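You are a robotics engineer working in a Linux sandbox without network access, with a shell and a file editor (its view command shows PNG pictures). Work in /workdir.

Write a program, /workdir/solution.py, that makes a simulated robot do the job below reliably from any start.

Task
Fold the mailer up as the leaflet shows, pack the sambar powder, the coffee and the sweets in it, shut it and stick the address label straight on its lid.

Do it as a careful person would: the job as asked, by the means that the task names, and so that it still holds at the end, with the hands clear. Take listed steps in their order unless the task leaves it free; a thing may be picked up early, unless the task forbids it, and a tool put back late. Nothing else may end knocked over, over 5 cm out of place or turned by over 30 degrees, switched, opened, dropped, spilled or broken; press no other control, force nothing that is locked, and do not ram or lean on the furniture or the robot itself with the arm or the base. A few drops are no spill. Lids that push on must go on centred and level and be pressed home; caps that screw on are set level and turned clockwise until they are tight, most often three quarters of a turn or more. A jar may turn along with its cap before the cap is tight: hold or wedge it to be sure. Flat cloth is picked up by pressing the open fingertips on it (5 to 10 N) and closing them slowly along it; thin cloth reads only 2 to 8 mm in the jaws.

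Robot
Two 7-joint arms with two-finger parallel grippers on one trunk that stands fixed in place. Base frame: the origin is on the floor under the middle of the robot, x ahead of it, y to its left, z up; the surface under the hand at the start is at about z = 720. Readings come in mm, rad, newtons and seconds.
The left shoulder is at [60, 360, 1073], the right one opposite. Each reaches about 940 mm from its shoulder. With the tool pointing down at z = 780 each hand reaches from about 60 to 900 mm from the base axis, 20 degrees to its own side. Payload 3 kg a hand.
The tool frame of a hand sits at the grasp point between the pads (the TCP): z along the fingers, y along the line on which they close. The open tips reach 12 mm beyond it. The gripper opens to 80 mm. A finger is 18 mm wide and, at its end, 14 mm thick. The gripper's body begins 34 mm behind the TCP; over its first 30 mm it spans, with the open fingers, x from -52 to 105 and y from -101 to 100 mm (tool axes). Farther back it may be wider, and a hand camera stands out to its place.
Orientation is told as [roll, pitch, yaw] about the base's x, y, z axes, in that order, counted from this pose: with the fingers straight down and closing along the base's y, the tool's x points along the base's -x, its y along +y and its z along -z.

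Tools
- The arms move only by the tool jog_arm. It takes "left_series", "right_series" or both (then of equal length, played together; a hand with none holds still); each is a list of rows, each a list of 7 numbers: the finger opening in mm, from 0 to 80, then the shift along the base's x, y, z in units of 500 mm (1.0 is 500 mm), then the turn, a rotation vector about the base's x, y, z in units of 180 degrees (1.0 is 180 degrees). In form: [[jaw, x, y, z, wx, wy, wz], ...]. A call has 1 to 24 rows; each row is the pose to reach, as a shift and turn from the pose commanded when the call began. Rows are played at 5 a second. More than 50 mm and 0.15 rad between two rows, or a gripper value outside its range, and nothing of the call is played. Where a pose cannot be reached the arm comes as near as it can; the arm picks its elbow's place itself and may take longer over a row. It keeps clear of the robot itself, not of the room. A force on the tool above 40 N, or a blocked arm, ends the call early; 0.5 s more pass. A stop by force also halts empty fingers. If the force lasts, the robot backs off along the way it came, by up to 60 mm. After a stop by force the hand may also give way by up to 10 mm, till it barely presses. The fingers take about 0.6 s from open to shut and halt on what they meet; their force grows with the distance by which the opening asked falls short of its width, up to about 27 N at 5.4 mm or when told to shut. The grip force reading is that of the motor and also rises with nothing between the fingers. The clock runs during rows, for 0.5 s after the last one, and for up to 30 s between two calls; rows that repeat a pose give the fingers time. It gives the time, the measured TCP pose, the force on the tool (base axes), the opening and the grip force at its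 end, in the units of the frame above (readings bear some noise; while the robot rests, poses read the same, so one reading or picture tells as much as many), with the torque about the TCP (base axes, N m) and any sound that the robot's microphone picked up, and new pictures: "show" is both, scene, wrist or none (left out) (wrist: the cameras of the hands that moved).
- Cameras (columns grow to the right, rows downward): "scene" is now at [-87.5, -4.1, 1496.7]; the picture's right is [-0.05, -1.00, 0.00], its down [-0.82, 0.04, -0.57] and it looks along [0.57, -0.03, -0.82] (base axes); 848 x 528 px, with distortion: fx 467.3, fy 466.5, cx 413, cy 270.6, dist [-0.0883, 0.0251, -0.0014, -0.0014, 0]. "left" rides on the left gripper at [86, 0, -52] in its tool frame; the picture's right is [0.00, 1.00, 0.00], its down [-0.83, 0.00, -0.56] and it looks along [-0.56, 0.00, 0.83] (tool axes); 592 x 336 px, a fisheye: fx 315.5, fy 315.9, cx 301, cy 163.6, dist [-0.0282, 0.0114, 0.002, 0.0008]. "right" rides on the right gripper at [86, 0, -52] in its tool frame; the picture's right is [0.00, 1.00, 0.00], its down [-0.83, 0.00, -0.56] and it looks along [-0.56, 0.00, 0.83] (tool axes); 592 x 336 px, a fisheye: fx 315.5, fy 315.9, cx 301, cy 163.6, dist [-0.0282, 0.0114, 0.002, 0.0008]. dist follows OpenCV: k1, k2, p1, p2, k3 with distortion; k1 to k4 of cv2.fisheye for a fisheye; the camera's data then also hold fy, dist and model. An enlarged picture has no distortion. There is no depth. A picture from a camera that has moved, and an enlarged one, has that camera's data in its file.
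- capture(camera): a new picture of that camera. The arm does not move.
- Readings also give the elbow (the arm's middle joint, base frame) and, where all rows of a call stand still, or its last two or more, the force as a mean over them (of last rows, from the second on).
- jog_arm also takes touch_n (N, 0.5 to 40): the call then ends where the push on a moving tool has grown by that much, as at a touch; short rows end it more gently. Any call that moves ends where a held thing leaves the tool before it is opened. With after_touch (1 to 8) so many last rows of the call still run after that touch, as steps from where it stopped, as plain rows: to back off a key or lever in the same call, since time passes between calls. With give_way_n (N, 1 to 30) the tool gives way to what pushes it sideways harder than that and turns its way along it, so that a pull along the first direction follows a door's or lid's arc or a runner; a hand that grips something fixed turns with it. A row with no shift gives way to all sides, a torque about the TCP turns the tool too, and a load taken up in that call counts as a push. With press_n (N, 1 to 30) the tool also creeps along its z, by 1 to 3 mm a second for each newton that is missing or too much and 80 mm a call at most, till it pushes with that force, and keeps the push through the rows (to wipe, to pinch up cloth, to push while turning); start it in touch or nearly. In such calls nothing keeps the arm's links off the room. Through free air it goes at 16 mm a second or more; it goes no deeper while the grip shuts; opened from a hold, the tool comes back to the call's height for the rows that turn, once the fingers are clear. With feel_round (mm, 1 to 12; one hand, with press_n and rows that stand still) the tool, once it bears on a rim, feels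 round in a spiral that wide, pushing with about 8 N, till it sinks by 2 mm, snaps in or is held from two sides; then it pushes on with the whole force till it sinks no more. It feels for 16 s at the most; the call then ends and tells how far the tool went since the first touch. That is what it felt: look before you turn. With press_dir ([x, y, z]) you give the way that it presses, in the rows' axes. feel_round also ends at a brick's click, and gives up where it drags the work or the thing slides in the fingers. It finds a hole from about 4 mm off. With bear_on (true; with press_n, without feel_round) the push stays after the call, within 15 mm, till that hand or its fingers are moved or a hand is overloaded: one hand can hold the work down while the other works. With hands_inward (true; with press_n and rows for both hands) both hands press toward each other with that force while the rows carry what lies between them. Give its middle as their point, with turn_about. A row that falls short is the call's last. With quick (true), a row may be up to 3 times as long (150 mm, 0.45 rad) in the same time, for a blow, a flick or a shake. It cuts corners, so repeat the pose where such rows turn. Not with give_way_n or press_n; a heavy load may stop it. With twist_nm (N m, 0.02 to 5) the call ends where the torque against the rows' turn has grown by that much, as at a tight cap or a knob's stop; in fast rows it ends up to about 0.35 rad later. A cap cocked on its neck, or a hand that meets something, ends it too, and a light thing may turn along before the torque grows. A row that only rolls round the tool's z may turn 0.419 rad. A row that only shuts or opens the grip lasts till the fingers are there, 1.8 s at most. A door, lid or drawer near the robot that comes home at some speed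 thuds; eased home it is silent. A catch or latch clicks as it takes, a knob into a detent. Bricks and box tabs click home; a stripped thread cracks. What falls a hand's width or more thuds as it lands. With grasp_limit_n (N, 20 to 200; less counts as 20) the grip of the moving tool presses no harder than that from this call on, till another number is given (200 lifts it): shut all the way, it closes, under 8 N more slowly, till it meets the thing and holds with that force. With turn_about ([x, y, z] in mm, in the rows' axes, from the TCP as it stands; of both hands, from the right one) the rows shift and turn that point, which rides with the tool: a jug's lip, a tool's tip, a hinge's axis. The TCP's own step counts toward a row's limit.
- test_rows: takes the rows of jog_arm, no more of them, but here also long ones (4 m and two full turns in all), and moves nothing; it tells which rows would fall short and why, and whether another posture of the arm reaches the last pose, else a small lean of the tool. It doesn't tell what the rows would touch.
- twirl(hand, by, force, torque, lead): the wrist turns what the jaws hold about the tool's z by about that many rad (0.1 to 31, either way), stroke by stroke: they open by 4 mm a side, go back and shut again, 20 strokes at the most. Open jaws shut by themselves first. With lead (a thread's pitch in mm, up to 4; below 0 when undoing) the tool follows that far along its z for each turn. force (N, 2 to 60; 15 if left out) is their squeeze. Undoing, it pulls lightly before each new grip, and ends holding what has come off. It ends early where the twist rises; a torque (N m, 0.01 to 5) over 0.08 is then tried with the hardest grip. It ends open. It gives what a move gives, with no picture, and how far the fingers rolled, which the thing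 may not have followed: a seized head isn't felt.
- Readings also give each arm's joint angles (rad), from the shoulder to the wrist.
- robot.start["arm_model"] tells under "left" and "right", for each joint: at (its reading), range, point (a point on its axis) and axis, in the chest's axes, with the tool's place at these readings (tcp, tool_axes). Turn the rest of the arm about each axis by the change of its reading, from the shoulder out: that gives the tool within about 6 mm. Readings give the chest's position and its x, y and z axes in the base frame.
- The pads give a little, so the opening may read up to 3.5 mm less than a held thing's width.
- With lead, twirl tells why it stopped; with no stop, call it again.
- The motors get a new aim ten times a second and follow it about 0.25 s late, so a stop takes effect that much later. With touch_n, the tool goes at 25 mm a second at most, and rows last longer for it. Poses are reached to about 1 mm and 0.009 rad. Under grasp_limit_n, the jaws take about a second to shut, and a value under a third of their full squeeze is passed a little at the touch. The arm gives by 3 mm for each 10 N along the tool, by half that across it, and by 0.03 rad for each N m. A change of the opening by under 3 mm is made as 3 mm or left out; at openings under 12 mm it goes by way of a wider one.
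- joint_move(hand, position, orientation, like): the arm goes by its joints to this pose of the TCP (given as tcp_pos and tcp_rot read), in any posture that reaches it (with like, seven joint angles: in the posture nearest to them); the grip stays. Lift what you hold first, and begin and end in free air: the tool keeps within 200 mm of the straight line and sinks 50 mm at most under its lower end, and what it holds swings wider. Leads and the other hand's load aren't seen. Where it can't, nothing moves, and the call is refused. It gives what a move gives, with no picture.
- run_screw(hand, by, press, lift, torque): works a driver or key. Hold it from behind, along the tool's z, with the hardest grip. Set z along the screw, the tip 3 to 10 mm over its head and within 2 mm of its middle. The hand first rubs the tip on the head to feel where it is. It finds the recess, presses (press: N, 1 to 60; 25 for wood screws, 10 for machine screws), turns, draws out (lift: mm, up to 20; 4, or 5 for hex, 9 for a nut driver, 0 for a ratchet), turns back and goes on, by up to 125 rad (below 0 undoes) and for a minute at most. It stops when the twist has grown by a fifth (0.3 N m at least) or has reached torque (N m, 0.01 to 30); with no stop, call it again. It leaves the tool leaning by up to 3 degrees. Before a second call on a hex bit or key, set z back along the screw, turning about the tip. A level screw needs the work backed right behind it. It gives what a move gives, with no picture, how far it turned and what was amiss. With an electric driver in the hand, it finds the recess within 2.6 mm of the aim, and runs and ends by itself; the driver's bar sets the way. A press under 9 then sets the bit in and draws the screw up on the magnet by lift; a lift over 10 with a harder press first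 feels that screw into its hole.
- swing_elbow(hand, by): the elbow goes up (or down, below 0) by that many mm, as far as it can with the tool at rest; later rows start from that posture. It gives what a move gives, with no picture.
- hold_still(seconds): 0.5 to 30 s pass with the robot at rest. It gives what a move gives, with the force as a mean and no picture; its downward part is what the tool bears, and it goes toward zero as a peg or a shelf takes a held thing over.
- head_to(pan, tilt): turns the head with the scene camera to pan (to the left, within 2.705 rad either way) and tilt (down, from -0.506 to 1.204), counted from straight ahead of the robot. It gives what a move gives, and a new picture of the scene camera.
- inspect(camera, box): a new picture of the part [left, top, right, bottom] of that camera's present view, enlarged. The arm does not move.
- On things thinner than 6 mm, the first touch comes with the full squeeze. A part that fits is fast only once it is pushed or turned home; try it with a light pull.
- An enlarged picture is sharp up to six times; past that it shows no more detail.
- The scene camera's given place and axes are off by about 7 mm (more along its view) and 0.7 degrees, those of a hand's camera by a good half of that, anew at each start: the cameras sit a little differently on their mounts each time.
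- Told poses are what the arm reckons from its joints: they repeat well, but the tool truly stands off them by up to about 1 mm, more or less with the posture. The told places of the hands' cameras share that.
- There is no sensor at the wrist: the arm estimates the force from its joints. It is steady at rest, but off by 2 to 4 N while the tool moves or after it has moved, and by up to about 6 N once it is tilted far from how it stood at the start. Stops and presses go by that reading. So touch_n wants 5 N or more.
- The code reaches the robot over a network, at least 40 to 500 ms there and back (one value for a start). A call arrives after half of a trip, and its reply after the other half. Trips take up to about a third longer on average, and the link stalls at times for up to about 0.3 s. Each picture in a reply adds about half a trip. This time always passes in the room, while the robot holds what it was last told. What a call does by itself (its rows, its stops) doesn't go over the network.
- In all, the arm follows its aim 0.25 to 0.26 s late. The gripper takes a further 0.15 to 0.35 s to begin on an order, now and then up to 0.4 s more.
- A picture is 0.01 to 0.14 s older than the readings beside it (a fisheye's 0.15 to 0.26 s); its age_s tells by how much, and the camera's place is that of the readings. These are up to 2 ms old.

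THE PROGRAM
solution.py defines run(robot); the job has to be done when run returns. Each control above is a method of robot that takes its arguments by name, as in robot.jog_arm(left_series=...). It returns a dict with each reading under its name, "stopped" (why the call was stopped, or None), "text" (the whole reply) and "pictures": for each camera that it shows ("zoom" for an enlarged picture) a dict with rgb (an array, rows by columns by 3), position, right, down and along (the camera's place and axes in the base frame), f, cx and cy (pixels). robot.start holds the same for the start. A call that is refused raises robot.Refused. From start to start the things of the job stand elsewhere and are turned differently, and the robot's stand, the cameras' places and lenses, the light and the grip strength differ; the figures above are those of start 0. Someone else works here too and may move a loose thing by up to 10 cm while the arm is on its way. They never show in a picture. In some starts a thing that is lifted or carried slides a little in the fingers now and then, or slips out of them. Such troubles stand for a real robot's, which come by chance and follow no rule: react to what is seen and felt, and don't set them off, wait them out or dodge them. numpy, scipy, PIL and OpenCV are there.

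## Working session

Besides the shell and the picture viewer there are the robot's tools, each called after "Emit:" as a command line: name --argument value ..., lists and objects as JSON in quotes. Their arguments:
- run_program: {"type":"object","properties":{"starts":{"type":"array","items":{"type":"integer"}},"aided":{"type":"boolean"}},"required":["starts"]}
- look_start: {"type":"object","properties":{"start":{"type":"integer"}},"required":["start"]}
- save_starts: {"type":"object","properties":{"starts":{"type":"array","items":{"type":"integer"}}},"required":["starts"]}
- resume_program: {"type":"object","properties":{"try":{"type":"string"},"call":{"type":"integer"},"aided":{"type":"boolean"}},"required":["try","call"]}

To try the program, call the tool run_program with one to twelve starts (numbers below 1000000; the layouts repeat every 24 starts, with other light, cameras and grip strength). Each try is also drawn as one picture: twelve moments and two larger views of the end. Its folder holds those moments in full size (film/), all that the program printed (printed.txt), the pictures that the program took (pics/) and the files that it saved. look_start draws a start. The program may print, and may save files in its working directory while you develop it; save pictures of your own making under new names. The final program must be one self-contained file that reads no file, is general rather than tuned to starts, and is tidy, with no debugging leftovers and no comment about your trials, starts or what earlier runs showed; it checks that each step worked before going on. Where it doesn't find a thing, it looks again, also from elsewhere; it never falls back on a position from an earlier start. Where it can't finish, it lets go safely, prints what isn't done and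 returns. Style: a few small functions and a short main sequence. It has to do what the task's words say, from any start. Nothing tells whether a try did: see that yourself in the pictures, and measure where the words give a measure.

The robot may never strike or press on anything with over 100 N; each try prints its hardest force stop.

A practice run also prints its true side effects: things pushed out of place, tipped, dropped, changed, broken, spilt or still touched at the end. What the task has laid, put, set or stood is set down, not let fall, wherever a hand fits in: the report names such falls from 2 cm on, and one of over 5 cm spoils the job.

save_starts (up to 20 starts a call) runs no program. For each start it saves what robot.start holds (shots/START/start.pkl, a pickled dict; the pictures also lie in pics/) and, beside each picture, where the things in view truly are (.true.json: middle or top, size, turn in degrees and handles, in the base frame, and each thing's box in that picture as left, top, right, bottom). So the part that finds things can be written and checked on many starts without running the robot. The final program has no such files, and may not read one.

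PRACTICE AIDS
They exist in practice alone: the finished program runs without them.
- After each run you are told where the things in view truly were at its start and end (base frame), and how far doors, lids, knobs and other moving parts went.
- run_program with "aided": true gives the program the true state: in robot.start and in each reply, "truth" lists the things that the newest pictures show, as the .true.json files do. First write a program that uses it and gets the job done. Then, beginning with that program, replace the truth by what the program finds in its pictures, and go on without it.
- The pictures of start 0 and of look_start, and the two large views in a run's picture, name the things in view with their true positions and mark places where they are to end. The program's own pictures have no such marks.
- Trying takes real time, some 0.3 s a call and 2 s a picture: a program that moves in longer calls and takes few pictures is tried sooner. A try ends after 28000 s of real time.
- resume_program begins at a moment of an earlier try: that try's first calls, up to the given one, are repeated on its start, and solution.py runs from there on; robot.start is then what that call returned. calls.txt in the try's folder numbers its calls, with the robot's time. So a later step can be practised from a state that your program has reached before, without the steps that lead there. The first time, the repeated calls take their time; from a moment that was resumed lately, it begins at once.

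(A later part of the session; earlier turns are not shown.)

```bash
cd /workdir && cat p2_vision.py p6_plan.py
```

```text
# ---------------------------------------------------------------- seeing

class Camera:
    """What is learnt about a camera: how it sits on its mount, and the colour that it sees in the table."""

    def __init__(self, doubt):
        self.doubt, self.error, self.wood = np.repeat(doubt, 3), np.zeros(6), None


class View:
    """A picture as hue, brightness and warmth, each counted from the table's."""

    def __init__(self, camera, picture):
        self.camera, self.picture, self.eye = camera, picture, np.array(picture['position'], float)
        self.axes = np.array([picture['right'], picture['down'], picture['along']])
        r, g, b = np.log(cv2.GaussianBlur(picture['rgb'].astype(np.float32), (0, 0), 0.8) + 4).transpose(2, 0, 1)
        self.colours = np.dstack([4 * (2 * g - r - b), g, r - b])
        if camera.wood is None:
            seen = self.from_above(self.colours, Frame(540, 0, -90), 0, (500, 220), 5, np.nan).reshape(-1, 3)
            warm = np.median(seen[seen[:, 2] > np.nanmedian(seen[:, 2])], axis=0)
            camera.wood = np.median(seen[(np.abs(seen - warm) < (0.3, 1, 0.2)).all(1)], axis=0)
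        self.colours -= camera.wood
        self.brown = np.float32((np.abs(self.colours[..., 0]) < 1) & (np.abs(self.colours[..., 2]) < 0.35))

    def project(self, points):
        picture, error = self.picture, self.camera.error
        q = ((points - self.eye) @ self.axes.T - error[:3]) @ rot(error[3:], 1)
        flat = q[..., :2] / np.maximum(q[..., 2:], 1)
        if 'dist' in picture:
            r = np.linalg.norm(flat, axis=-1, keepdims=True) + 1e-9
            bent = np.arctan(r) if picture['model'] == 'fisheye' else r
            flat = flat * bent / r * (1 + picture['dist'][0] * bent ** 2 + picture['dist'][1] * bent ** 4)
        return flat * (picture['f'], picture.get('fy', picture['f'])) + (picture['cx'], picture['cy'])

    def from_above(self, image, F, z, half, step, beyond=0.0):
        """The image laid out on a level plane round a frame's origin: columns go along u, rows along v."""
        return sample(image, self.project(level_grid(F, z, half, step)), beyond)


def level_grid(F, z, half, step):
    u, v = np.meshgrid(*(np.arange(-h, h + step / 2, step) for h in half))
    return F.world(np.dstack([u, v, np.full(u.shape, z)]))


def sample(image, pixels, beyond=0.0):
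    return cv2.remap(image, np.clip(pixels, -9, 9999).astype(np.float32), None, cv2.INTER_LINEAR, borderValue=(beyond,) * 3)


Edges = namedtuple('Edges', 'marks pixels normals clearness')


def edges_seen(view, M, poses, reach, marks=MARKS):
    """Looks across each rim, up to reach pixels either way, for the change of tone that is expected there."""
    points, runs = placed(M, poses, marks)
    across = np.cross(runs, points - view.eye)
    pixels = view.project(points)
    normals = (view.project(points + across * 1e-3) - pixels) * 1e3
    scale = np.linalg.norm(normals, axis=1, keepdims=True) + 1e-9
    across, normals = across / scale, normals / scale
    share, expected = cast(M, poses, view.eye, points[:, None] + np.arange(-5, 5.1, 0.5)[:, None] * across[:, None])
    expected = ndimage.gaussian_filter1d(expected, 2, axis=1, order=1, mode='nearest')
    lines = pixels[:, None] + np.arange(-5 - reach, 5.1 + reach, 0.5)[:, None] * normals[:, None]
    seen = np.gradient(sample(view.colours, lines)[..., :2], axis=1)
    contrast = np.sum(expected ** 2, axis=(1, 2))
    match = np.einsum('nscw,nwc->ns', sliding_window_view(seen, 21, 1), expected) / (contrast[:, None] + 0.01)
    plain = sliding_window_view(sample(view.brown, lines), 21, 1).mean(2) > 0.85
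    match *= plain
    best = match.argmax(1)
    shown = (np.abs(share[:, 10] - 1) * np.linalg.norm(points - view.eye, axis=1) < 6) & (contrast > 0.015)
    found = marks, pixels + (best[:, None] / 2 - reach) * normals, normals, np.clip(4 * match.max(1) - 0.6, 0, 1)
    return Edges(*(part[shown & plain.any(1)] for part in found))


def fit_mailer(views, M, folds, loose=(), cameras=(), reaches=(14, 8, 4, 3)):
    """Fits the mailer's pose and its loose folds, and the mounts of the given cameras, to the edges in the views."""
    expected = np.array([folds[name] for name in loose])

    def state(x):
        for camera, error in zip(cameras, x[3 + len(loose):].reshape(-1, 6)):
            camera.error = error
        return Frame(*x[:3]), {**folds, **dict(zip(loose, x[3:]))}

    def misfit(x):
        F, angles = state(x)
        poses = panel_poses(angles)
        return np.concatenate([np.sum((view.project(placed(F, poses, e.marks)[0]) - e.pixels) * e.normals, 1)
                               for view, e in zip(views, edges)])

    def doubts(x):
        return np.concatenate([(x[3:3 + len(loose)] - expected) / 4] + [2 * c.error / c.doubt for c in cameras])

    x = np.concatenate([M.pose, expected] + [camera.error for camera in cameras])
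    for reach in reaches:
        F, angles = state(x)
        edges = [edges_seen(view, F, panel_poses(angles), reach) for view in views]
        for scale in (reach, reach / 3):
            weights = np.concatenate([e.clearness for e in edges]) / np.hypot(1, misfit(x) / scale)
            x = optimize.least_squares(lambda y: np.r_[weights * misfit(y), doubts(y), (y - x) / 100], x, method='lm', max_nfev=2 * len(x) + 2).x
    return state(x)


def search_mailer(view, M, folds, half, turns):
    """The pose, within half of the given one, at which the mailer's tones best match the picture."""
    step, size, level, poses = 6, 360, Frame(*M.pose[:2], 0), panel_poses(folds)
    seen = view.from_above(view.colours[..., :2].clip(-0.7, 0.7) * view.brown[..., None], level, 0, np.add(half, size), step)
    found = []
    for yaw in M.pose[2] + np.asarray(turns):
        tones = cast(Frame(*M.pose[:2], yaw), poses, view.eye, level_grid(level, 0, (size, size), step))[1]
        _, score, _, place = cv2.minMaxLoc(cv2.matchTemplate(seen, np.float32(tones), cv2.TM_CCORR))
        found.append((score / np.sum(tones ** 2), *(M.pose[:2] + step * np.array(place) - half), yaw))
    return Frame(*max(found)[1:])


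def clearness(views, M, folds, marks=MARKS):
    """For each mark that should show in the views, how clearly it does, from 0 to 1."""
    return np.concatenate([edges_seen(view, M, panel_poses(folds), 2, marks).clearness for view in views])


def scan_fold(views, M, folds, name):
    """The angle of one fold that the pictures bear out best."""
    marks = MARKS[np.isin(list(PANELS), carried_by(name))[MARKS[:, 0].astype(int)]]
    return max(range(-9, 130, 3), key=lambda angle: np.sum(clearness(views, M, {**folds, name: angle}, marks) - 0.6))


Patch = namedtuple('Patch', 'half rim contrast')       # a white rectangle, and how the rim round it differs in colour
CARTONS = {name: Patch((18, 33), 4.5, contrast) for name, contrast in
           (('sambar powder', (-1.6, 0, 0.7)), ('coffee', (-0.7, 0, -0.6)), ('sweets', (1.7, 0, 0.65)))}
ON_FEEDER, ON_CARD = Patch((30, 42.5), 6, (0, -1, 0)), Patch((30, 42.5), 6, (0.3, -0.3, 0.25))


def match_patch(view, patch, F, z, reach, turns, step):
    """The frame, within reach of the given one, in which a patch at height z matches best, and how well."""
    size = np.ceil(np.add(patch.half, patch.rim) / step) * step
    rim = np.clip((np.abs(F.local(level_grid(F, z, size, step))[..., :2]) - patch.half).max(2) / step + 0.5, 0, 1)
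    pattern, found = np.float32((rim - rim.mean())[..., None] * patch.contrast), []
    for turn in turns:
        seen = view.from_above(view.colours, F.moved(0, 0, turn), z, size + reach, step)
        seen[..., 1] = ndimage.grey_closing(seen[..., 1], int(8 / step) * 2 + 1)
        likeness, strength = (cv2.matchTemplate(seen * np.not_equal(patch.contrast, 0), pattern, method)
                              for method in (cv2.TM_CCOEFF_NORMED, cv2.TM_CCOEFF))
        _, score, _, place = cv2.minMaxLoc(likeness * np.clip(2 * strength / np.sum(pattern ** 2), 0, 1))
        found.append((score, turn, *(step * np.array(place) - reach)))
    score, turn, u, v = max(found)
    return F.moved(0, 0, turn).moved(u, v), score


def find_patch(view, patch, F, z, reach, swing=90):
    F = match_patch(view, patch, F, z, reach, range(-swing, swing, 10), 2.5)[0]
    return match_patch(view, patch, F, z, 6, np.arange(-8, 8.1, 0.5), 1)


class Eyes:
    """Keeps track of where the mailer lies and how far each of its creases is folded."""

    def __init__(self, robot):
        self.robot = robot
        self.cameras = {'scene': Camera((7, 0.7)), 'left': Camera((4, 0.4)), 'right': Camera((4, 0.4))}
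        self.scene = self.view('scene')
        self.M, self.folds, self.loose, self.room = HOME, dict.fromkeys(PANELS, 0.0), set(), None

    def view(self, name):
        self.robot.hold_still(seconds=0.5)
        return View(self.cameras[name], self.robot.capture(camera=name)['pictures'][name])

    def zoom(self, point, half=110):
        half, size = np.array([1.6, 1]) * half, np.array(self.scene.brown.shape[::-1])
        middle = np.clip(self.scene.project(point), half, size - half)
        box = [int(edge) for edge in (*(middle - half), *(middle + half))]
        return View(self.cameras['scene'], self.robot.inspect(camera='scene', box=box)['pictures']['zoom'])

    def views(self):
        hands = [self.view(hand) for hand in SIDE]
        return [self.zoom(self.M.world((0, 45, 40)))] + hands

    def guesses(self, view, doubtful):
        """Poses and folds to start a fit from: as last known, then as found by searching the picture."""
        yield self.M, self.folds
        for folds in [self.folds] + [{**self.folds, name: angle} for name in doubtful[:1] for angle in (45, 80, 0)]:
            yield search_mailer(view, self.M, folds, (132, 132), range(-45, 46, 5)), folds

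    def look(self, *doubtful):
        """Finds the mailer anew. The doubtful folds may stand at any angle."""
        views = self.views()
        self.loose.update(*map(carried_by, doubtful))
        loose = [name for name in PANELS if name in self.loose]
        for M, folds in self.guesses(views[0], doubtful):
            M, folds = fit_mailer(views, M, folds, loose, reaches=(14, 8, 4))
            for name in doubtful:
                folds[name] = scan_fold(views, M, folds, name)
            M, folds = fit_mailer(views, M, folds, loose, reaches=(5, 3))
            self.quality = clearness(views, M, folds).mean()
            if self.quality > 0.6:
                self.M, self.folds = M, folds
                return M
            doubtful = loose
        raise Trouble('the mailer is not to be made out')

    def confirm(self, *doubtful):
        """Checks that the mailer has stayed about where it was."""
        before = self.M
        if not self.look(*doubtful).near(before, 20):
            raise Trouble('the mailer has moved')
        return self.M

    def expect(self, name, angle, slack):
        """Checks that a fold stands at an angle."""
        self.folds[name] = angle
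        self.confirm(name)
        if abs(self.folds[name] - angle) > slack:
            raise Trouble(f'the {name} panel stands at {self.folds[name]:.0f} degrees, not {angle:.0f}')
        return self.M

    def settle(self, *names):
        """Notes that these folds are locked square."""
        self.folds.update(dict.fromkeys(names, 90.0))
        self.loose -= set(names)


# ---------------------------------------------------------------- finding room on the table

MAP = Frame(550, 0, -90), 0, (750, 400), 5
AREAS = {                                                        # rectangles in the mailer's frame: u from, to, v from, to
    'base': [(-90, 90, -60, 60)], 'left': [(-240, -100, -60, 60)], 'right': [(100, 240, -60, 60)],
    'flat': [(-140, 140, -100, 200), (-80, 80, 210, 290)],
    'at the back': [(100, 300, 210, 310), (0, 200, 330, 330)], 'at the left': [(-320, -200, -60, 60)],
    'at the right': [(160, 360, -120, 120), (160, 240, 140, 140)], 'all round': [(-200, 160, -100, 100)]}


def survey(arms, eyes):
    """Finds the blank, and learns from several views of it how the cameras sit and where the table is free."""
    everywhere = HOME, eyes.folds, (204, 402), range(-180, 180, 4)
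    middle = HOME.moved(-0.6 * search_mailer(eyes.scene, *everywhere).pose[1], 0)
    arms.move_both({hand: [middle.of(hand).way((280, 0, 260), attitude(40), 80)] for hand in SIDE})
    arms.unwind('right', arms.at['right'], ELBOW_OUT)
    eyes.scene = eyes.view('scene')
    eyes.M = search_mailer(eyes.scene, *everywhere)
    views, middle = eyes.views(), Frame(*eyes.M.moved(0, 50).pose[:2], -90)
    for point, yaw in (((130, 40, 120), 115), ((190, -40, 170), 80), ((150, -10, 130), -10)):
        arms.move_both({hand: [middle.of(hand).way(point, attitude(yaw), 80)] for hand in SIDE})
        views += [eyes.view(hand) for hand in SIDE]
    eyes.M = fit_mailer(views, eyes.M, eyes.folds, reaches=(25, 14))[0]
    eyes.M = fit_mailer(views, eyes.M, eyes.folds, cameras=eyes.cameras.values())[0]
    if min(clearness([view], eyes.M, eyes.folds).mean() for view in views) < 0.45:
        raise Trouble('the views of the blank do not agree')
    eyes.room = room_on_table(views + [eyes.scene], eyes.M)


def room_on_table(views, M):
    """A map of how far each spot is from anything but bare table and the blank."""
    spots = level_grid(*MAP)
    free = np.isfinite(cast(M, panel_poses({}), views[0].eye, spots)[0])
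    for view in views:
        wood = np.float32((np.abs(view.colours) < (0.35, 0.7, 0.22)).all(2))
        steep = np.linalg.norm(spots - view.eye, axis=2) < 2 * (view.eye[2] - TABLE)
        free |= (view.from_above(wood, *MAP) > 0.9) & steep
    free = ndimage.median_filter(free, 5)
    return np.float32(ndimage.distance_transform_edt(free) - ndimage.distance_transform_edt(~free)) * MAP[3]


def crowding(room, poses, areas, margin):
    """For each pose of the mailer, by how much things reach into the margin round some rectangles of its frame."""
    spots = np.concatenate([(np.arange(u0, u1 + 1, 20)[:, None] + 1j * np.arange(v0, v1 + 1, 20)).ravel()
                            for name in areas for u0, u1, v0, v1 in AREAS[name]])
    spots = (poses[:, :2] @ [1, 1j])[:, None] + spots * np.exp(1j * np.radians(poses[:, 2:]))
    cells = (MAP[0].local(np.dstack([spots.real, spots.imag, spots.real]))[..., :2] + MAP[2]) / MAP[3]
    return np.linalg.norm(np.clip(margin - sample(room, cells), 0, None) * (spots.real > 310), axis=1)


def best_place(eyes, mailer, hands):
    """The pose in easy reach that leaves room for the mailer and the hands, and that the mailer can be slid to."""
    now = eyes.M.pose
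    poses = np.vstack([now, np.mgrid[440:531:10, -200:201:10, -108:-74:3].reshape(3, -1).T])
    x, y, yaw = poses.T
    cost = ((x - 488) / 12) ** 2 + ((y + 20) / 35) ** 2 + ((yaw + 92 + y / 20) / 2.5) ** 2 + 3 * (poses != now).any(1)
    cost += sum(crowding(eyes.room, now + part * (poses - now), mailer, 10) for part in (0.2, 0.4, 0.6, 0.8)) / 2
    return Frame(*poses[np.argmin(cost + crowding(eyes.room, poses, mailer + hands, 25))])
```

```bash
cd /workdir && cat p3_steps.py p4_pack.py p5_label.py
```

```text
# ---------------------------------------------------------------- holding and moving the mailer

def hover(F, u=230, v=-30, z=170):
    return F.way((u, v, z), attitude(0, 22, 12))


def pressing(F, u, v, R, jaw, depth):
    """Waypoints that set the fingertips down on the flat card and press."""
    tool = foremost(R, -Z, jaw)
    return [F.way((u, v, z), R, jaw, step, tool) for z, step in ((130, FAST), (30, 25), (7, 8), (3 - depth, CREEP))]


def lift_off(arms, hand, by=110):
    return [arms.raised(hand, 12, 4), arms.raised(hand, by)]


def carried(way, start, goal):
    """Waypoints that take a hand along while the mailer's frame goes from start to goal."""
    point, R = start.local(way.p), start.axes.T @ way.R
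    scale = np.array([1, 1, 4])
    return [Frame(*pose / scale).way(point, R, way.jaw, tool=(0, 0, 0))
            for pose in between([start.pose * scale, goal.pose * scale], 12)]


def drag(arms, M, goal):
    """Slides the flat blank under the fingertips of both hands."""
    arms.move_both({hand: pressing(M.of(hand), 125, 0, attitude(25 * SIDE[hand], 0, 20), 0, 4) for hand in SIDE})
    arms.move_both({hand: carried(arms.at[hand], M, goal) for hand in SIDE})
    arms.move_both({hand: lift_off(arms, hand) for hand in SIDE})


def hold_front(arms, M, hand, u=62, lean=15):
    """Pinches the front wall upright and bears on it a little."""
    F, R = M.of(hand), attitude(90, lean)
    arms.move(hand, [F.way((u + lean, -85, 140), R, 50), F.way((u + lean, -60, 85), R, 50, 25), F.way((u, -57, 39), R, 50, BRISK)]
              + [F.way((u, -54.5, 39), R, jaw) for jaw in (30, 15, 0, 0)] + [F.way((u, -54.5, 36), R, 0, CREEP)])
    if not 1.5 < arms.gap(hand) < 5:
        raise Trouble('the front wall is not in the jaws')


def carry(arms, hand, M, goal):
    """Slides the mailer by its pinched front wall."""
    arms.move(hand, [arms.raised(hand, 3, CREEP)])
    arms.move_both({each: carried(arms.at[each], M, goal) for each in SIDE})
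    arms.move(hand, [arms.raised(hand, -3, CREEP)])


def let_go(arms, M, hand):
    arms.move(hand, arms.jaws(hand, 45, 45))
    up = arms.drawn_back(hand, 60, 25)
    arms.move(hand, [up, up._replace(p=up.p + M.axes @ (0, -30, 40)), hover(M.of(hand))])


def tipping(F, way, angles):
    """Waypoints that tip the held mailer onto the flap on the holder's side."""
    pivot = F.world((165, 0, 0))
    turns = [rot(F.axes[:, 1], F.side * angle) for angle in angles]
    return [Way(pivot + R @ (way.p - pivot) + min(angle, 4) * Z, R @ way.R, 0, FAST) for R, angle in zip(turns, angles)]


# ---------------------------------------------------------------- folding

def pry_front(arms, M):
    """Lifts the front wall by the friction of a fingertip's corner on its edge."""
    F, R = M.of('right'), attitude(-25, 0, 2)
    tool = foremost(R, Y)

    def at(angle, reach, z, step):
        c, s = arc(angle)
        return F.way((40, -54 + min(3, angle / 10) - reach * c - 1.8 * s, 1.5 + z + reach * s - 1.8 * c), R, 0, step, tool)

    arms.move('right', [at(0, 76, 90, FAST), at(0, 76, 25, 25), at(0, 76, 6, 8), at(0, 74, 1.5, CREEP), at(0, 62.5, 1.5, CREEP),
                        at(0, 62.5, -1.2, CREEP), at(0, 62.5, -1.2, CREEP)])
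    arms.move('right', [at(a, np.interp(a, [20, 50], [62.5, 64]), 0, SLOW) for a in [1, 2, *range(4, 68, 3)]])
    arms.move('right', [at(67, 76, 0, 4), at(67, 95, 0, BRISK), at(15, 100, 0, FAST)])


def crease_front(arms, M):
    F = M.of('right')

    def at(angle, reach, step=BRISK):
        c, s = arc(angle)
        R = attitude(0, 0, -np.interp(angle, [90, 135], [20, 28]))
        return F.way((50, -54 - reach * c - 1.5 * s, 1.5 + reach * s - 1.5 * c), R, 0, step, (-9, 0, TIP))

    arms.move('right', [at(10, 92), at(10, 72)] + [at(*key) for key in between([(10, 72), (40, 50), (60, 50)], 5)]
              + [at(a, 50) for a in (70, 80, 90, 100, 110, 120, 128, 133, 136, 138, 140)])
    arms.wait(8)
    arms.move('right', [at(a, 50) for a in range(123, 50, -12)] + [at(55, 120, FAST), hover(F)])


def behind_back(angle, reach, u):
    """A point on the outside of the back wall or of the lid in line with it."""
    c, s = arc(angle)
    return np.array([u, 54 + reach * c + 1.5 * s, 1.5 + reach * s - 1.5 * c])


def fork(M, angle, reach, u, follow, swing, lean, step=FAST):
    """The open right hand round the side of the tuck flap, one finger behind it."""
    return M.way(behind_back(angle, reach, u), rot(X, follow) @ rot(Z, swing) @ attitude(0, lean), 80, step, (0, -40, TIP))


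def lift_back(arms, M):
    """Tips the held blank to get a finger under the tuck flap, and lifts lid and back wall off the table by it."""
    L, grip = M.of('left'), arms.at['left']
    arms.move_both({'left': tipping(L, grip, range(3, 16, 3)), 'right': [fork(M, 40, 230, 190, 0, 0, 30)]})
    arms.move('right', [fork(M, 20, 210, 165, 0, 0, 55), fork(M, 9, 202, 140, 0, 0, 55, 20), fork(M, 9, 202, 54, 0, 0, 55, BRISK)])
    arms.move('left', tipping(L, grip, (12, 9, 6, 4, 2, 1)))
    arms.move('left', arms.jaws('left', 45, 45))
    arms.move('left', [arms.raised('left', 70, 25)] + pressing(L, 40, -20, attitude(0, 15, 8), 40, 7))
    keys = [(9, 202, 54, 0, 0, 55), (15, 204, 54, 8, 8, 64), (40, 210, 53, 36, 32, 78), (65, 211, 50, 62, 50, 88), (75, 211, 50, 70, 52, 90)]
    arms.move('right', [fork(M, *key) for key in between(keys, 7)])
    arms.wait(1)
    arms.move('right', [fork(M, *key) for key in between([keys[-1], (38, 211, 50, 36, 36, 80)], 8)])
    arms.move('left', lift_off(arms, 'left'))


def swing_back(arms, M):
    keys = [(38, 211, 50, 36, 36, 80), (65, 211, 45, 62, 58, 88), (85, 211, 40, 80, 72, 90), (120, 208, 35, 80, 75, 90)]
    arms.move('right', [fork(M, *key) for key in between(keys, 7)])
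    arms.wait(3)
    arms.move('right', [fork(M, a, 210, 35, 80, 75, 90) for a in range(112, 50, -8)] + [fork(M, 56, 265, 35, 70, 75, 90, 25)])


def crease_back(arms, M):
    F = M.of('right')

    def at(angle, reach, lean, step=FAST):
        return F.way(behind_back(angle, reach, 25), attitude(90, 12, lean), 0, step, (0, THICK, TIP))

    arms.move('right', arms.jaws('right', 40, 0) + [at(55, 255, 12), at(49, 218, 14, 20)] + [at(a, 206, min(a / 3, 35)) for a in range(55, 128, 8)]
              + [at(130, 85, 35, 20), at(134, 64, 32, 10), at(148, 64, 26, 2.5)])
    arms.wait(10)
    arms.move('right', [at(134, 64, 32, 10), at(130, 85, 35, 20)] + [at(a, 206, min(a / 3, 35), 30) for a in range(124, 70, -8)]
              + [at(76, 270, 12), F.way((230, 60, 290), attitude(90)), F.way((280, 0, 250), attitude(90))])


def push_back_ear(arms, M, hand):
    F = M.of(hand)

    def at(angle, reach, z, turn, out, behind, jaw, step=BRISK):
        c, s = arc(angle)
        return F.way((90 + reach * c + 1.5 * s, 57 - reach * s + 1.5 * c, z), rot(Z, -turn) @ attitude(90, out, behind),
                     jaw, step, (-9, -jaw / 2, TIP))

    keys = [(-20, 38, 35, -12, 36, -3, 80), (0, 36, 35, -8, 37, 0, 78), (25, 36, 38, 25, 37, 7, 60), (50, 37, 40, 43, 34, 15, 58),
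            (65, 36, 41, 58, 31, 15, 55), (90, 30, 41, 78, 26, 15, 50), (100, 29, 41, 82, 24, 14, 48),
            (120, 31, 41, 86, 24, 12, 46), (140, 35, 41, 88, 24, 12, 44), (158, 42, 41, 88, 24, 12, 44)]
    arms.move(hand, [at(-10, 90, 110, -8, 26, -3, 80, FAST), at(-16, 62, 58, -12, 36, -3, 80, 25)] + [at(*key) for key in between(keys, 10)])
    arms.wait(4)
    arms.move(hand, [at(a, r, 41, 88, 20, 12, 44) for a, r in ((140, 38), (120, 35), (95, 32), (70, 35))] + [at(70, 55, 100, 90, 10, 12, 44, 25), hover(F)])


def push_front_ear(arms, M, hand):
    F = M.of(hand)

    def at(u, v, z=30, step=BRISK):
        return F.way((u, v, z), attitude(0, 12), 0, step)

    arms.move(hand, [at(138, -94, 100, FAST), at(138, -94), at(138, -48), at(126, -18), at(98, -14), at(68, -24, step=8)])
    arms.wait(4)
    arms.move(hand, [at(98, -18), at(122, -20), at(126, -20, 105, 25), hover(F)])


def square_back(arms, M, hand):
    """Pushes the back wall upright, so that its ear lies low enough for the side wall to roll over it."""
    F = M.of(hand)

    def at(v, z, step=20, u=45):
        return F.way((u, v, z), attitude(0, 10, -6), 0, step, (9, 0, TIP))

    arms.move(hand, [at(20, 275, FAST, 230), at(160, 260, FAST), at(160, 200), at(100, 207, 10), at(27, 210, 10)])
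    arms.wait(3)
    arms.move(hand, [at(100, 210, 8), at(100, 265), at(20, 275, FAST, 230), hover(F)])


def raise_side(arms, M, hand):
    F, holder = M.of(hand), OTHER[hand]

    def under(angle, reach, lean, jaw, step=20):
        c, s = arc(angle)
        return F.way((93 + reach * c + 1.5 * s, -14, 1.5 + reach * s - 1.5 * c), attitude(0, lean), jaw, step, (0, -jaw / 2, TIP))

    grip = arms.at[holder]
    arms.move_both({holder: tipping(M.of(holder), grip, (2, 4, 6, 8)), hand: [under(35, 195, 20, 70, FAST)]})
    arms.move(hand, [under(8, 160, 28, 70), under(9.5, 135, 28, 70, 8), under(13, 133, 28, 70, 8)])
    arms.move_both({holder: tipping(M.of(holder), grip, (6, 4, 2, 1, 0)), hand: [under(20, 130, 25, 70, 4)]})
    keys = [(20, 130, 25, 70), (50, 122, 15, 60), (75, 118, 8, 45), (94, 118, 0, 45)]
    arms.move(hand, [under(*key) for key in between(keys, 7)])
    arms.wait(3)
    arms.move(hand, [under(a, 122, 8, 60) for a in range(85, 34, -10)] + [under(38, 175, 10, 60), F.way((215, -14, 150), attitude(0, 25))])


def roll_side(arms, M, hand):
    """Sweeps the inner wall over and squeezes it to the outer. Rocking the jaws lifts the tabs, then the palm presses them home."""
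    F = M.of(hand)

    def at(u, z, lean, jaw, step=10):
        return F.way((u, -12, z), attitude(0, lean), jaw, step, (0, jaw / 2, TIP))

    arms.move(hand, [at(215, 92, 25, 0, 20), at(182, 92, 25, 0), at(145, 108, 18, 0), at(110, 112, 8, 20), at(86, 106, 0, 60), at(68, 90, 0, 70)])
    arms.move(hand, [at(62, 70, 0, 70, SLOW), at(62, 52, 0, 60, SLOW)]
              + [at(*key) for key in between([(62, 52, 0, 60), (62, 48, 0, 36), (68, 36, 0, 29), (72, 28, 0, 25)], 4)])
    arms.heard = ''
    for z in (22, 21, 20):
        arms.move(hand, [at(78, 31, -6, 20, SLOW)] + [at(89, 31, -6, 0)] * 4)
        arms.move(hand, [at(89, 31, lean, 0) for lean in (-3, 0, 3, 3, 0)] + [at(89.5, z, 0, 0, CREEP)]
                  + [at(89.5 - lean / 6, z, lean, 0) for lean in (-2, -4, -6, -7)])
        arms.move(hand, arms.jaws(hand, 13, 13, 13) + [at(83, 23, 0, 13)])
        if 'click' in arms.heard:
            break
    arms.move(hand, arms.jaws(hand, 40, 40) + [at(69.5, 34, 0, 40, 4), at(69.5, 110, 0, 40, 25), hover(F)])
    if 'click' not in arms.heard:
        raise Trouble('the tabs have not clicked home')


# ---------------------------------------------------------------- packing and shutting

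def move_carton(arms, ways):
    arms.move('left', ways)
    if not 38 < arms.gap('left') < 47:
        raise Trouble('the carton is not in the jaws')


def over_carton(C, z, jaw=72, step=FAST):
    return C.way((0, 0, z), attitude(0, 0, -5), jaw, step)


def pick(arms, C, top):
    """Takes a carton by the upper part of its long sides."""
    arms.move('left', [over_carton(C, top + 13, step=25), over_carton(C, top - 9, step=8)])
    arms.move('left', arms.jaws('left', 52, 0), grasp_limit_n=20)
    move_carton(arms, [over_carton(C, 46, 0, 8)])


def put(arms, M, u):
    """Sets the carton in the box. The hand is wider than the box, so it leans away from the near wall."""
    R, z = rot(Y, -17 * np.sign(u)) @ attitude(0, 0, -5), 19 if u else 29
    move_carton(arms, [over_carton(M.moved(-220, -30), z, 0, 25) for z in (46, 98)])
    move_carton(arms, [M.way((u, -25, 98), R, 0, 25), M.way((u, 1, 95), R, 0, BRISK)])
    move_carton(arms, [M.way((0.9 * u, 1, z + 14), R, 0, BRISK), M.way((u, 1, z), R, 0, 3)])
    arms.move('left', arms.jaws('left', 48, 48))
    arms.move('left', [M.way((0.95 * u, 1, z + 22), R, 48, 4), M.way((0.9 * u, -5, 120), R, 48, 25)], grasp_limit_n=200)


def put_back(arms, C, top):
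    """Sets a carton that is still in the jaws down where it was taken from."""
    if 38 < arms.gap('left') < 47:
        arms.move('left', [arms.at_height('left', 105, BRISK), over_carton(C, 105, 0, 25), over_carton(C, top - 8, 0, 8)])
        arms.move('left', arms.jaws('left', 60, 60))


def fold_wing(arms, M, hand):
    """Pushes the wing round with one finger and squeezes it against the lid, which the other finger backs."""
    F = M.of(hand)

    def at(u, v, jaw=36, z=130, step=10):
        return F.way((u, v, z), attitude(-90, 75), jaw, step, (0, -jaw / 2, TIP))

    arms.move(hand, [F.way((260, 20, 200), attitude(-90, 40), 36), at(175, 82, z=150, step=FAST), at(122, 82, step=20),
                     at(122, 45), at(108, 29), at(90, 26), at(49, 26)])
    arms.move(hand, [at(49, 56.5 - jaw, jaw) for jaw in (30, 24, 19, 16, 16)])
    arms.wait(6)
    arms.move(hand, [at(49, 33, 24), at(49, 26), at(110, 26), at(170, 10, z=160, step=FAST), hover(F, 270)])


def on_lid(shut, along, deep):
    """A point so far along the lid and so far inside it, with the lid swung forward from upright by shut."""
    c, s = arc(shut)
    return np.array([0, 55 - along * s - deep * c, 69.8 + along * c - deep * s])


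def on_tuck(shut, fold, reach, outside=0.0):
    c, s = arc(fold)
    return on_lid(shut, 104.5 + reach * c + outside * s, reach * s - outside * c)


def crease_tuck(arms, M, start):
    """Pinches the tuck flap from the side and rolls it forward."""
    def at(fold, shut, u=57, jaw=0, step=BRISK):
        return M.way(on_tuck(shut, fold, 50) + u * X, rot(X, fold + shut) @ attitude(-90, 82), jaw, step)

    arms.move('right', [M.way((260, 20, 230), attitude(-90, 40), 50), at(*start, 120, 50, FAST)] + [at(*start, jaw=jaw) for jaw in (50, 25, 0, 0)])
    arms.move('right', [at(*key) for key in between([start, (start[0] + 15, 7), (60, 7), (90, 4)], 5)])
    arms.wait(8)
    arms.move('right', [at(*key) for key in between([(90, 4), (50, 2)], 6)] + [at(50, 2, jaw=28)] * 2 + [at(50, 2, 140, 28)])


def shut_lid(arms, M):
    def cage(shut, fold, jaw=None, step=BRISK):
        rear, front = on_lid(shut, 46, -1.5), on_tuck(shut, 111, 42, 1.5)
        lean = np.degrees(np.arctan2(front[2] - rear[2], rear[1] - front[1]))
        jaw = jaw or np.linalg.norm(front - rear)
        return M.way(on_tuck(shut, fold, 42, 1.5), attitude(90, 0, lean), jaw, step, (0, jaw / 2, TIP))

    def push(shut, along, lean, above=0.0, step=SLOW):
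        return M.way(on_lid(shut, along, -1.5 - above), attitude(90, 0, lean), 80, step, (0, -40, TIP))

    first = cage(2, 42, 80)
    arms.move('right', [M.way((220, 40, 280), attitude(0, 30), 80), first._replace(p=first.p + 120 * Z), first] + [cage(*key, 80) for key in between([(2, 42), (4, 70), (8, 111)], 6)])
    arms.move('right', [cage(8, 111, jaw) for jaw in (74, 68, 63, None, None)])
    for a, b in ((8, 24), (24, 44), (44, 52), (52, 64)):
        arms.move('right', [cage(shut, 111) for shut in range(a, b + 1, 2)])
    arms.move('right', [push(64, 46, 0), push(64, 46, 0)] + [push(shut, 46, 8) for shut in range(66, 91, 3)])
    arms.wait(8)
    arms.move('right', [push(90, 46, 8, 15, 2), push(90, 46, 8, 100, 25), hover(M)])


# ---------------------------------------------------------------- the label

def label_grip(F, u, v, z, jaw=0, step=SLOW, slope=45):
    """The right hand from the side, its jaws sloping up toward the front; the point is the lower pad's top corner."""
    return F.way((u, v, z), rot(X, 90 - slope) @ attitude(-90, 70), jaw, step, (9, -jaw / 2, TIP))


def within_reach(A):
    """The label's frame, turned about the place of the grip as far as the arm needs it to be."""
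    return A.moved(11, -30, max(0, -100 - A.pose[2])).moved(-11, 30)


def beside_label(A):
    return [label_grip(within_reach(A), *point, 60, FAST) for point in ((60, 110, 220), (70, 10, 130))]


def peel_label(arms, A):
    """Lifts the label's free end with one finger, shuts the other on it and peels it off the feeder."""
    arms.move('right', [label_grip(A, 55, -32, 110, 60, 25), label_grip(A, 52, -32, 66, 60, 25), label_grip(A, 11, -32, 66, 60, 8),
                        label_grip(A, 11, -30, 90, 60, 3)])
    arms.move('right', [label_grip(A, 11, -30, 90, jaw) for jaw in (52, 44, 36, 28, 20, 13, 6, 0, 0, 0)])
    arms.move('right', [label_grip(A, 11, -27, 112, step=3), label_grip(A, 11, -14, 134, step=3), label_grip(A, 11, 25, 180, step=8)])


def dab(A, u, v):
    """Waypoints that press the label down with the left fingertips."""
    R = attitude(-90, -20)
    return [A.way((u, v, z), R, 0, step, foremost(R, -Z)) for z, step in ((76, BRISK), (67, CREEP), (67, CREEP), (67, CREEP), (76, SLOW))]


def stick_label(arms, A):
    arms.move('right', [label_grip(A, 11, -6, 190, step=25), label_grip(A, 11, -6, 140, step=10)])
    arms.move('right', [label_grip(A, 11, v, z, 0, 3, slope) for v, z, slope in ((-6, 130, 45), (-15, 118, 52), (-14, 110, 66), (-12, 106, 76))])
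    arms.move('left', [A.way((-60, 28, 130), attitude(-90, -20))] + dab(A, -10, 28)[:-1])
    arms.move('right', [label_grip(A, 11, -12, 106, 13, SLOW, 76)] * 2 + [label_grip(A, 11, -62, 100, 60, 3, 76)])
    arms.move('right', [label_grip(A, 160, -65, 160, 50, 25, 76)])
    arms.move('left', dab(A, -10, 28)[-1:] + [way for v in (28, 12, -4, -20, -30) for way in dab(A, 0, v)])
    arms.move('left', [arms.raised('left', 60, 20), hover(A.of('left'))])
```

```bash
cd /workdir && cat p7_main.py m5.py m6.py dev.py mk.py ed.py lg
```

```text
# ---------------------------------------------------------------- the stages; each can be begun anew

def begin(arms, eyes, *doubtful, left=ELBOW_UP, right=ELBOW_OUT):
    """Brings both hands beside the mailer, with the wrists out of each other's way, and looks at it."""
    for hand, posture in (('left', left), ('right', right)):
        arms.unwind(hand, hover(eyes.M.of(hand)), posture)
    return eyes.look(*doubtful)


def hold(arms, eyes, hand, *where):
    hold_front(arms, eyes.M, hand, *where)
    eyes.folds['front'] = 90
    return eyes.confirm()


def place_blank(arms, eyes):
    M = eyes.look()
    goal = best_place(eyes, ['base', 'left', 'right', 'flat'], ['at the back'])
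    if not goal.near(M, 1):
        drag(arms, M, goal)
        eyes.M = goal
    arms.move_both({hand: [hover(goal.of(hand))] for hand in SIDE})
    if not eyes.look().near(goal, 15):
        raise Trouble('the blank has not followed the hands')


def place_box(arms, eyes, holder, mailer, hands):
    goal = best_place(eyes, mailer, hands)
    if not goal.near(eyes.M, 1):
        carry(arms, holder, eyes.M, goal)
        eyes.M = goal
        eyes.confirm()


def fold_front(arms, eyes):
    M = begin(arms, eyes, 'front')
    arms.move('left', pressing(M.of('left'), -15, 30, rot(Z, -26.5) @ attitude(0, 0, 35), 60, 7))
    if eyes.folds['front'] < 20:
        pry_front(arms, eyes.expect('front', 0, 20))
        eyes.expect('front', 32, 13)
    crease_front(arms, eyes.M)
    arms.move('left', lift_off(arms, 'left') + [hover(M.of('left'))])
    eyes.expect('front', 80, 12)


def fold_back(arms, eyes):
    M = begin(arms, eyes, 'back', left=ELBOW_ASIDE)
    flat = eyes.folds['back'] < 45
    if flat:
        M = hold(arms, eyes, 'left', 30, 5)
        lift_back(arms, M)
    arms.move('left', pressing(M.of('left'), 196, 0, attitude(90, 10), 70, 9))
    if flat:
        swing_back(arms, M)
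        M = eyes.expect('back', 60, 15)
    crease_back(arms, M)
    arms.move_both({'left': lift_off(arms, 'left') + [hover(M.of('left'))], 'right': [hover(M)]})
    eyes.expect('back', 85, 10)


def fold_side(arms, eyes, hand):
    """Turns the two ears in and rolls the side wall over them, till its tabs click into the base."""
    parts = back_ear, front_ear, outer, top, _ = [f'{hand} {part}' for part in ('back ear', 'front ear', 'outer', 'top', 'inner')]
    begin(arms, eyes, *([outer, top] if eyes.folds[outer] > 25 else [outer, back_ear, front_ear]), left=ELBOW_ASIDE)
    hold(arms, eyes, OTHER[hand])
    place_box(arms, eyes, OTHER[hand], ['base'] + [side for side in SIDE if eyes.folds[side + ' inner'] < 80], ['at the ' + hand])
    for ear, push in ((back_ear, push_back_ear), (front_ear, push_front_ear)):
        if eyes.folds[ear] < 65:
            push(arms, eyes.M, hand)
            eyes.expect(ear, 85, 20)
    if eyes.folds['back'] < 85:
        square_back(arms, eyes.M, hand)
        eyes.expect('back', 87, 8)
    if eyes.folds[outer] < 25:
        raise_side(arms, eyes.M, hand)
        eyes.expect(outer, 48, 20)
    eyes.folds.update(dict.fromkeys(parts[2:], 55.0))
    roll_side(arms, eyes.M, hand)
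    eyes.settle('front', 'back', *parts)
    eyes.look()
    if hand == 'right':
        place_box(arms, eyes, 'left', ['base'], ['all round'])
    let_go(arms, eyes.M, OTHER[hand])


def seek(arms, eyes, hand, patch, heights, approach):
    """Finds a thing on the hand's side of the table, and again from close above. Gives its frame and height."""
    for u, v in ((380, -50), (220, -80), (470, 40)):
        arms.move(hand, [HOME.of(hand).way((u, v, 260), attitude(0, 0, 20), 80)])
        found, score = find_patch(eyes.view(hand), patch, HOME.moved(SIDE[hand] * u, v + 70), heights[0], 300)
        for _ in range(3):
            if score < 0.5:
                break
            aim = found
            arms.move(hand, approach(aim))
            view = eyes.view(hand)
            found, score, top = max(((*find_patch(view, patch, aim, z, 130), z) for z in heights), key=lambda match: match[1])
            if score > 0.5 and found.near(aim, 20):
                return found, top
    raise Trouble('it is nowhere to be seen')


def pack(arms, eyes, name, u):
    M = begin(arms, eyes, left=ELBOW_IN)
    arms.move('right', [hover(M, 330)])
    C, top = seek(arms, eyes, 'left', CARTONS[name], (27, 18), lambda C: [over_carton(C, 105)])
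    try:
        pick(arms, C, top)
        put(arms, M, u)
    except Trouble:
        put_back(arms, C, top)
        raise
    score = find_patch(eyes.view('left'), CARTONS[name], M.moved(u, 0), 21, 20, 20)[1]
    arms.move('left', [M.way((0.9 * u, -40, 150), UPRIGHT), hover(M.of('left'))])
    if score < 0.3:
        raise Trouble('the carton does not lie in its place')


def fold_in_wing(arms, eyes, hand):
    begin(arms, eyes, hand + ' wing')
    M = hold(arms, eyes, OTHER[hand], 22, 5)
    fold_wing(arms, M, hand)
    let_go(arms, M, OTHER[hand])
    eyes.expect(hand + ' wing', 95, 12)


def fold_tuck(arms, eyes):
    M = begin(arms, eyes, 'lid', 'tuck', right=ELBOW_UP)
    if eyes.folds['tuck'] < 38:
        crease_tuck(arms, M, (eyes.folds['tuck'], eyes.folds['lid']))
        arms.move('right', [hover(M, 260, z=210)])
        eyes.expect('tuck', 50, 14)


def shut(arms, eyes):
    M = begin(arms, eyes, 'lid', 'tuck')
    shut_lid(arms, M)
    eyes.folds['tuck'] = 90
    eyes.expect('lid', 90, 5)


def label(arms, eyes):
    M = begin(arms, eyes, right=ELBOW_UP)
    A, _ = seek(arms, eyes, 'right', ON_FEEDER, (75,), beside_label)
    peel_label(arms, within_reach(A))
    goal = M.moved(20, -3).moved(11, -30, within_reach(A).pose[2] - A.pose[2]).moved(-11, 30)
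    arms.move('right', [label_grip(goal, 11, -6, 200, step=25)])
    arms.move('left', [M.way((-150, 0, 150), attitude(-90, -15), 80)])
    for slope in (45, 70, 90):
        arms.move('right', [label_grip(goal, 11, -6, 200, slope=slope)])
        eyes.zoom(goal.world((0, 0, 150)), 50), eyes.view('left'), eyes.view('right')
    stick_label(arms, goal)
    eyes.zoom(goal.world((0, 0, 70)), 50)


STAGES = [('find the blank', survey), ('make room round it', place_blank),
          ('fold the front wall', fold_front), ('fold the back wall', fold_back),
          ('fold the left side', fold_side, 'left'), ('fold the right side', fold_side, 'right'),
          *[(f'pack the {name}', pack, name, u) for name, u in zip(CARTONS, (46, -46, 0))],
          *[(f'fold the {hand} wing', fold_in_wing, hand) for hand in SIDE],
          ('fold the tuck flap', fold_tuck), ('shut the lid', shut), ('stick the label on', label)]


def retreat(arms, eyes):
    """Lets go of the card and draws each hand back along its fingers, up and to its own side."""
    for hand in sorted(SIDE, key=lambda each: 1 < arms.gap(each) < 5):
        with suppress(Trouble, arms.robot.Refused):
            if 1 < arms.gap(hand) < 30:
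                arms.move(hand, arms.jaws(hand, 45, 45), grasp_limit_n=200)
            arms.move(hand, [arms.drawn_back(hand, 70, BRISK)])
            arms.move(hand, [arms.at_height(hand, 280), hover(eyes.M.of(hand), z=280)])


def attempt(arms, eyes, name, stage, *details):
    for _ in range(4):
        try:
            stage(arms, eyes, *details)
            return True
        except (Trouble, arms.robot.Refused) as trouble:
            print(f'Could not {name}: {trouble}')
            retreat(arms, eyes)
    return False
FIRST,LAST=0,99
def main(arms,eyes):
    if RESUME and RESUME['stage']>5: eyes.settle(*[n for n in PANELS if n not in carried_by('lid')+['base']])
    for k,stage in enumerate(STAGES):
        if (RESUME['stage'] if RESUME else FIRST)<=k<=LAST:
            log(f'## {k} {stage[0]} @{arms.robot.n}')
            if not attempt(arms,eyes,*stage): log('GAVE UP'); return
def main(arms,eyes):
    eyes.settle(*[n for n in PANELS if n not in carried_by('lid')+['base']])
    for k in (9,10,11,12,13):
        log(f'## {k} {STAGES[k][0]} @{arms.robot.n}')
        if k==12:
            M=begin(arms,eyes,'lid','tuck'); trace(arms,eyes,M,6,0,30,80,('left',)); shut_lid(arms,M); untrace(arms); eyes.folds['tuck']=90; eyes.expect('lid',90,5)
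        elif not attempt(arms,eyes,*STAGES[k]): return


# ================================================================ development harness
import json, time, sys
_print=print
RESUME=None
PREC=0
LOG=open('log.txt','w')
def log(*a): print(*a,file=LOG,flush=True)
class Spy:
    def __init__(s,robot):
        s._r=robot; s.start=robot.start; s.Refused=robot.Refused; s.n=RESUME['n'] if RESUME else 0; s.truth={}; s.when={}; s.arms=None; s.fresh=[]; s.extra=lambda:None
        s.note(robot.start)
    def note(s,r):
        s.fresh=r.get('truth') or []
        for t in s.fresh: s.truth[t['name']]=t; s.when[t['name']]=s.n
    def save(s):
        if s.arms:
            st={h:[w.p.tolist(),w.R.tolist(),float(w.jaw)] for h,w in s.arms.at.items()}; st['n']=s.n
            st['q']={h:list(s.arms.reply[h+'_joint angles']) for h in SIDE}; st['elbow']={h:list(s.arms.reply[h+'_elbow']) for h in SIDE}
            st['extra']=s.extra()
            with open('states.txt','a') as f: print(json.dumps(st),file=f)
    def __getattr__(s,name):
        def call(**kw):
            s.save(); r=getattr(s._r,name)(**kw); s.n+=1; s.note(r)
            std=('stopped in','stops so far','t:','left_','right_','left joints','right joints','chest','head')
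            extra=[l for l in r['text'].split('\n') if l.strip() and not l.startswith(std)]
            if r.get('stopped'): log(f'  [{s.n}] STOP',str(r['stopped'])[:110])
            if extra and name not in('capture','inspect','head_to'): log(f'  [{s.n}] ||',' / '.join(extra).replace('hand out of reach, approached as far as the arm can','SHORT')[:220])
            if s.fresh and r.get('pictures'):
                with open('truth.txt','a') as f: print(json.dumps({'n':s.n,'truth':s.fresh}),file=f)
            return r
        return call
def short(n): return ''.join(w[0] for w in n.split()[1:]).upper() if len(n.split())>2 and 'tuck' not in n else n.split()[1]
def report(arms,M,tag,things):
    o=f"[{arms.robot.n}] {tag} t={arms.reply['t']:.0f}"; fm=lambda a,n=0:' '.join(f'{x:.{n}f}' for x in a)
    for h in('left','right'):
        q=arms.reply[h+'_joint angles']
        if abs(M.local(arms.at[h].p)[0])<215: o+=f" |{h[0]} F({fm(M.axes.T@arms.force(h))}) g{arms.gap(h):.1f}"+(f" q5={q[4]:.1f} q6={q[5]:.1f}" if abs(q[4])>1.6 or q[5]<0.1 else '')
    o+=' | '+' '.join(sorted(f"{short(t['name'])}={t['now']:.{PREC}f}" for t in things.values() if 'now' in t and abs(t['now'])>1.6 and pname(t['name']) in EYES.loose))
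    t=things.get('mailer')
    if t: o+=f" M({fm(t['centre'])} {t['yaw']:.0f}"+(f" tilt {t['tilt']})" if t['tilt'] else ')')
    log(o)
def pname(n):
    n=n.replace('mailer ','')
    return {'front wall':'front','back wall':'back','tuck flap':'tuck'}.get(n,n.replace('lid wing','wing').replace('wall top','top').replace('side wall','outer').replace(' wall',''))
def ab(n): return ''.join(w[0] for w in n.split()).upper() if ' ' in n else n[0]
class DevEyes(Eyes):
    quality=0; shown={}
    def tell(s,tag):
        a=s.arms; T=s.robot.truth; new={n for n,k in s.robot.when.items() if k>s.robot.n-5}
        o=f"[{s.robot.n}] {tag} t={a.reply['t']:.0f} Q{s.quality:.2f} M({' '.join(f'{x:.0f}' for x in s.M.pose)})"
        if 'mailer' in new:
            t=T['mailer']; d=s.M.local(t['centre']); e=(t['yaw']-s.M.pose[2]+180)%360-180
            if max(abs(d[0]),abs(d[1]),1.3*abs(e))>1.6: o+=f" ERR({d[0]:.1f} {d[1]:.1f} {e:.1f})"
            if t['tilt']>1: o+=f" TILT{t['tilt']}"
        tf={pname(n):T[n]['now'] for n in new if 'now' in T[n]}
        for n,v in s.folds.items():
            bad=n in tf and abs(tf[n]-v)>(8 if n in s.loose else 12)
            if bad or abs(v-s.shown.get(n,0))>(2.5 if n in('front','back') else 9): o+=f" {ab(n)}={v:.0f}"+(f"/{tf[n]:.0f}" if bad else ''); s.shown[n]=v
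        for h in SIDE:
            q=a.reply[h+'_joint angles']
            if abs(q[4])>2.2 or q[1]<-0.4: o+=f" {h[0]}q2={q[1]:.1f},q5={q[4]:.1f}"
        log(o)
    def look(s,*a,**k):
        tag=('?' if sys._getframe(1).f_code.co_name=='confirm' else '')+','.join(map(ab,a))
        try: return Eyes.look(s,*a,**k)
        finally: s.tell(tag)
    def peek(s,M,tag,u=0,v=0,half=100,cams=()):
        s.zoom(M.world((u,v,40)),half); T={t['name']:t for t in s.robot.fresh}
        for c in cams:
            s.robot.capture(camera=c); T.update({t['name']:t for t in s.robot.fresh})
        report(s.arms,M,tag,T); return T
    def state(s):
        if s.room is not None: np.save('room.npy',s.room)
        return {'M':s.M.pose.tolist(),'folds':{k:float(v) for k,v in s.folds.items()},'loose':sorted(s.loose),'cams':{k:(c.error.tolist(),None if c.wood is None else c.wood.tolist()) for k,c in s.cameras.items()}}
_find_patch=find_patch
def find_patch(view,patch,F,z,reach,swing=90):
    G,sc=_find_patch(view,patch,F,z,reach,swing)
    name=([n for n,p in CARTONS.items() if p is patch]+['address label'])[0]
    t={x['name']:x for x in SPY.fresh}.get(name); o=f'   [{SPY.n}] {name[:6]} z{z} {sc:.2f}'
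    if t: d=G.local(t['centre']); o+=f" err({d[0]:.1f} {d[1]:.1f} {(t['yaw']-G.pose[2]+45)%90-45:.1f}) top{t['foot_top_z'][1]-720:.0f}"
    log(o); return G,sc
def run(robot):
    global SPY,RESUME
    if RESUME: RESUME=min(RESUME,key=lambda r:sum(np.abs(np.subtract(r['q'][h],robot.start[h+'_joint angles'])).sum() for h in SIDE))
    SPY=spy=Spy(robot); arms=spy.arms=Arms(spy)
    if RESUME:
        for h in SIDE: arms.at[h]=Way(np.array(RESUME[h][0]),np.array(RESUME[h][1]),RESUME[h][2],FAST)
    eyes=globals()['EYES']=DevEyes(spy); eyes.arms=arms
    if RESUME:
        x=RESUME['extra']; eyes.M=Frame(*x['M']); eyes.folds=x['folds']; eyes.loose=set(x['loose']); eyes.shown=dict(x['folds'])
        for k,(e,w) in x['cams'].items(): eyes.cameras[k].error=np.array(e); eyes.cameras[k].wood=np.float32(w)
        import zlib,base64; eyes.room=np.frombuffer(zlib.decompress(base64.b64decode(RESUME['room'])),np.int8).reshape(161,301).astype(np.float32)
    spy.extra=eyes.state
    globals()['print']=lambda *a,**k: _print(*a,**k) if k else log(f'  [{spy.n}] >>',*a)
    try: main(arms,eyes)
    except Trouble as e: log('TROUBLE',str(e)[:100])
    spy.save()
def trace(arms,eyes,M,every=3,u=0,v=0,half=80,cams=()):
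    """makes every move stop and peek each few rows"""
    play=arms.play
    def slow(rows,options):
        for i in range(0,len(next(iter(rows.values()))),every):
            k,why=play({h:w[i:i+every] for h,w in rows.items()},options)
            h=list(rows)[-1]; w=arms.at[h]
            eyes.peek(M,f"{h[0]}{M.local(w.p+TIP*w.R[:,2]).round().astype(int)}",u,v,half,cams)
            if why: return i+k,why
        return 24,''
    arms.play=slow
def untrace(arms): del arms.play
"""mk.py main.py [run call]... : several resume points may be given; the one that fits robot.start is used"""
import sys,glob,json,os
src=''.join(open(f).read() for f in sorted(glob.glob('/workdir/p[0-8]_*.py')))+open('/workdir/dev.py').read()+open(sys.argv[1]).read()
if os.environ.get('ST'): src=src.replace('FIRST,LAST=0,99','FIRST,LAST='+os.environ['ST'])
if os.environ.get('TRIES'): src=src.replace('for _ in range(4):\n        try:','for _ in range(%s):\n        try:'%os.environ['TRIES'])
R=[]
for run,n in zip(sys.argv[2::2],sys.argv[3::2]):
    d=glob.glob('/workdir/runs/'+run.replace('/','_start')+('' if '/' in run else '*'))[0]; n=int(n)
    S=[json.loads(l) for l in open(d+'/states.txt')]
    st=[s for s in S if s['n']<=n][-1]; st['n']=n; st['run']=run
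    st['stage']=max([0]+[int(l.split()[1]) for l in open(d+'/log.txt') if l.startswith('## ') and int(l.split('@')[1])<=n])
    import numpy as np,zlib,base64; st['room']=base64.b64encode(zlib.compress(np.load(d+'/room.npy').clip(-100,100).astype(np.int8).tobytes())).decode()
    R.append(st)
if R: src=src.replace('RESUME=None','RESUME='+repr(R))
open('/workdir/solution.py','w').write(src)
def sub(f,*pairs):
    s=open('/workdir/'+f).read()
    for a,b in zip(pairs[::2],pairs[1::2]):
        assert a in s,(f,a); s=s.replace(a,b)
    open('/workdir/'+f,'w').write(s)
def redef(f,name,new):
    """replaces a top-level def"""
    import re
    s=open('/workdir/'+f).read(); m=re.search(r'^def %s\(.*?(?=\n\n\n|\n?\Z)'%name,s,re.S|re.M); assert m,name
    open('/workdir/'+f,'w').write(s[:m.start()]+new.strip('\n')+s[m.end():])
#!/bin/bash
n=${1:-$(ls /workdir/runs | tail -1 | cut -c1-3)}
for d in /workdir/runs/$n*; do echo "== $(basename $d)"; cat $d/log.txt; grep -A8 Traceback $d/printed.txt; done
```

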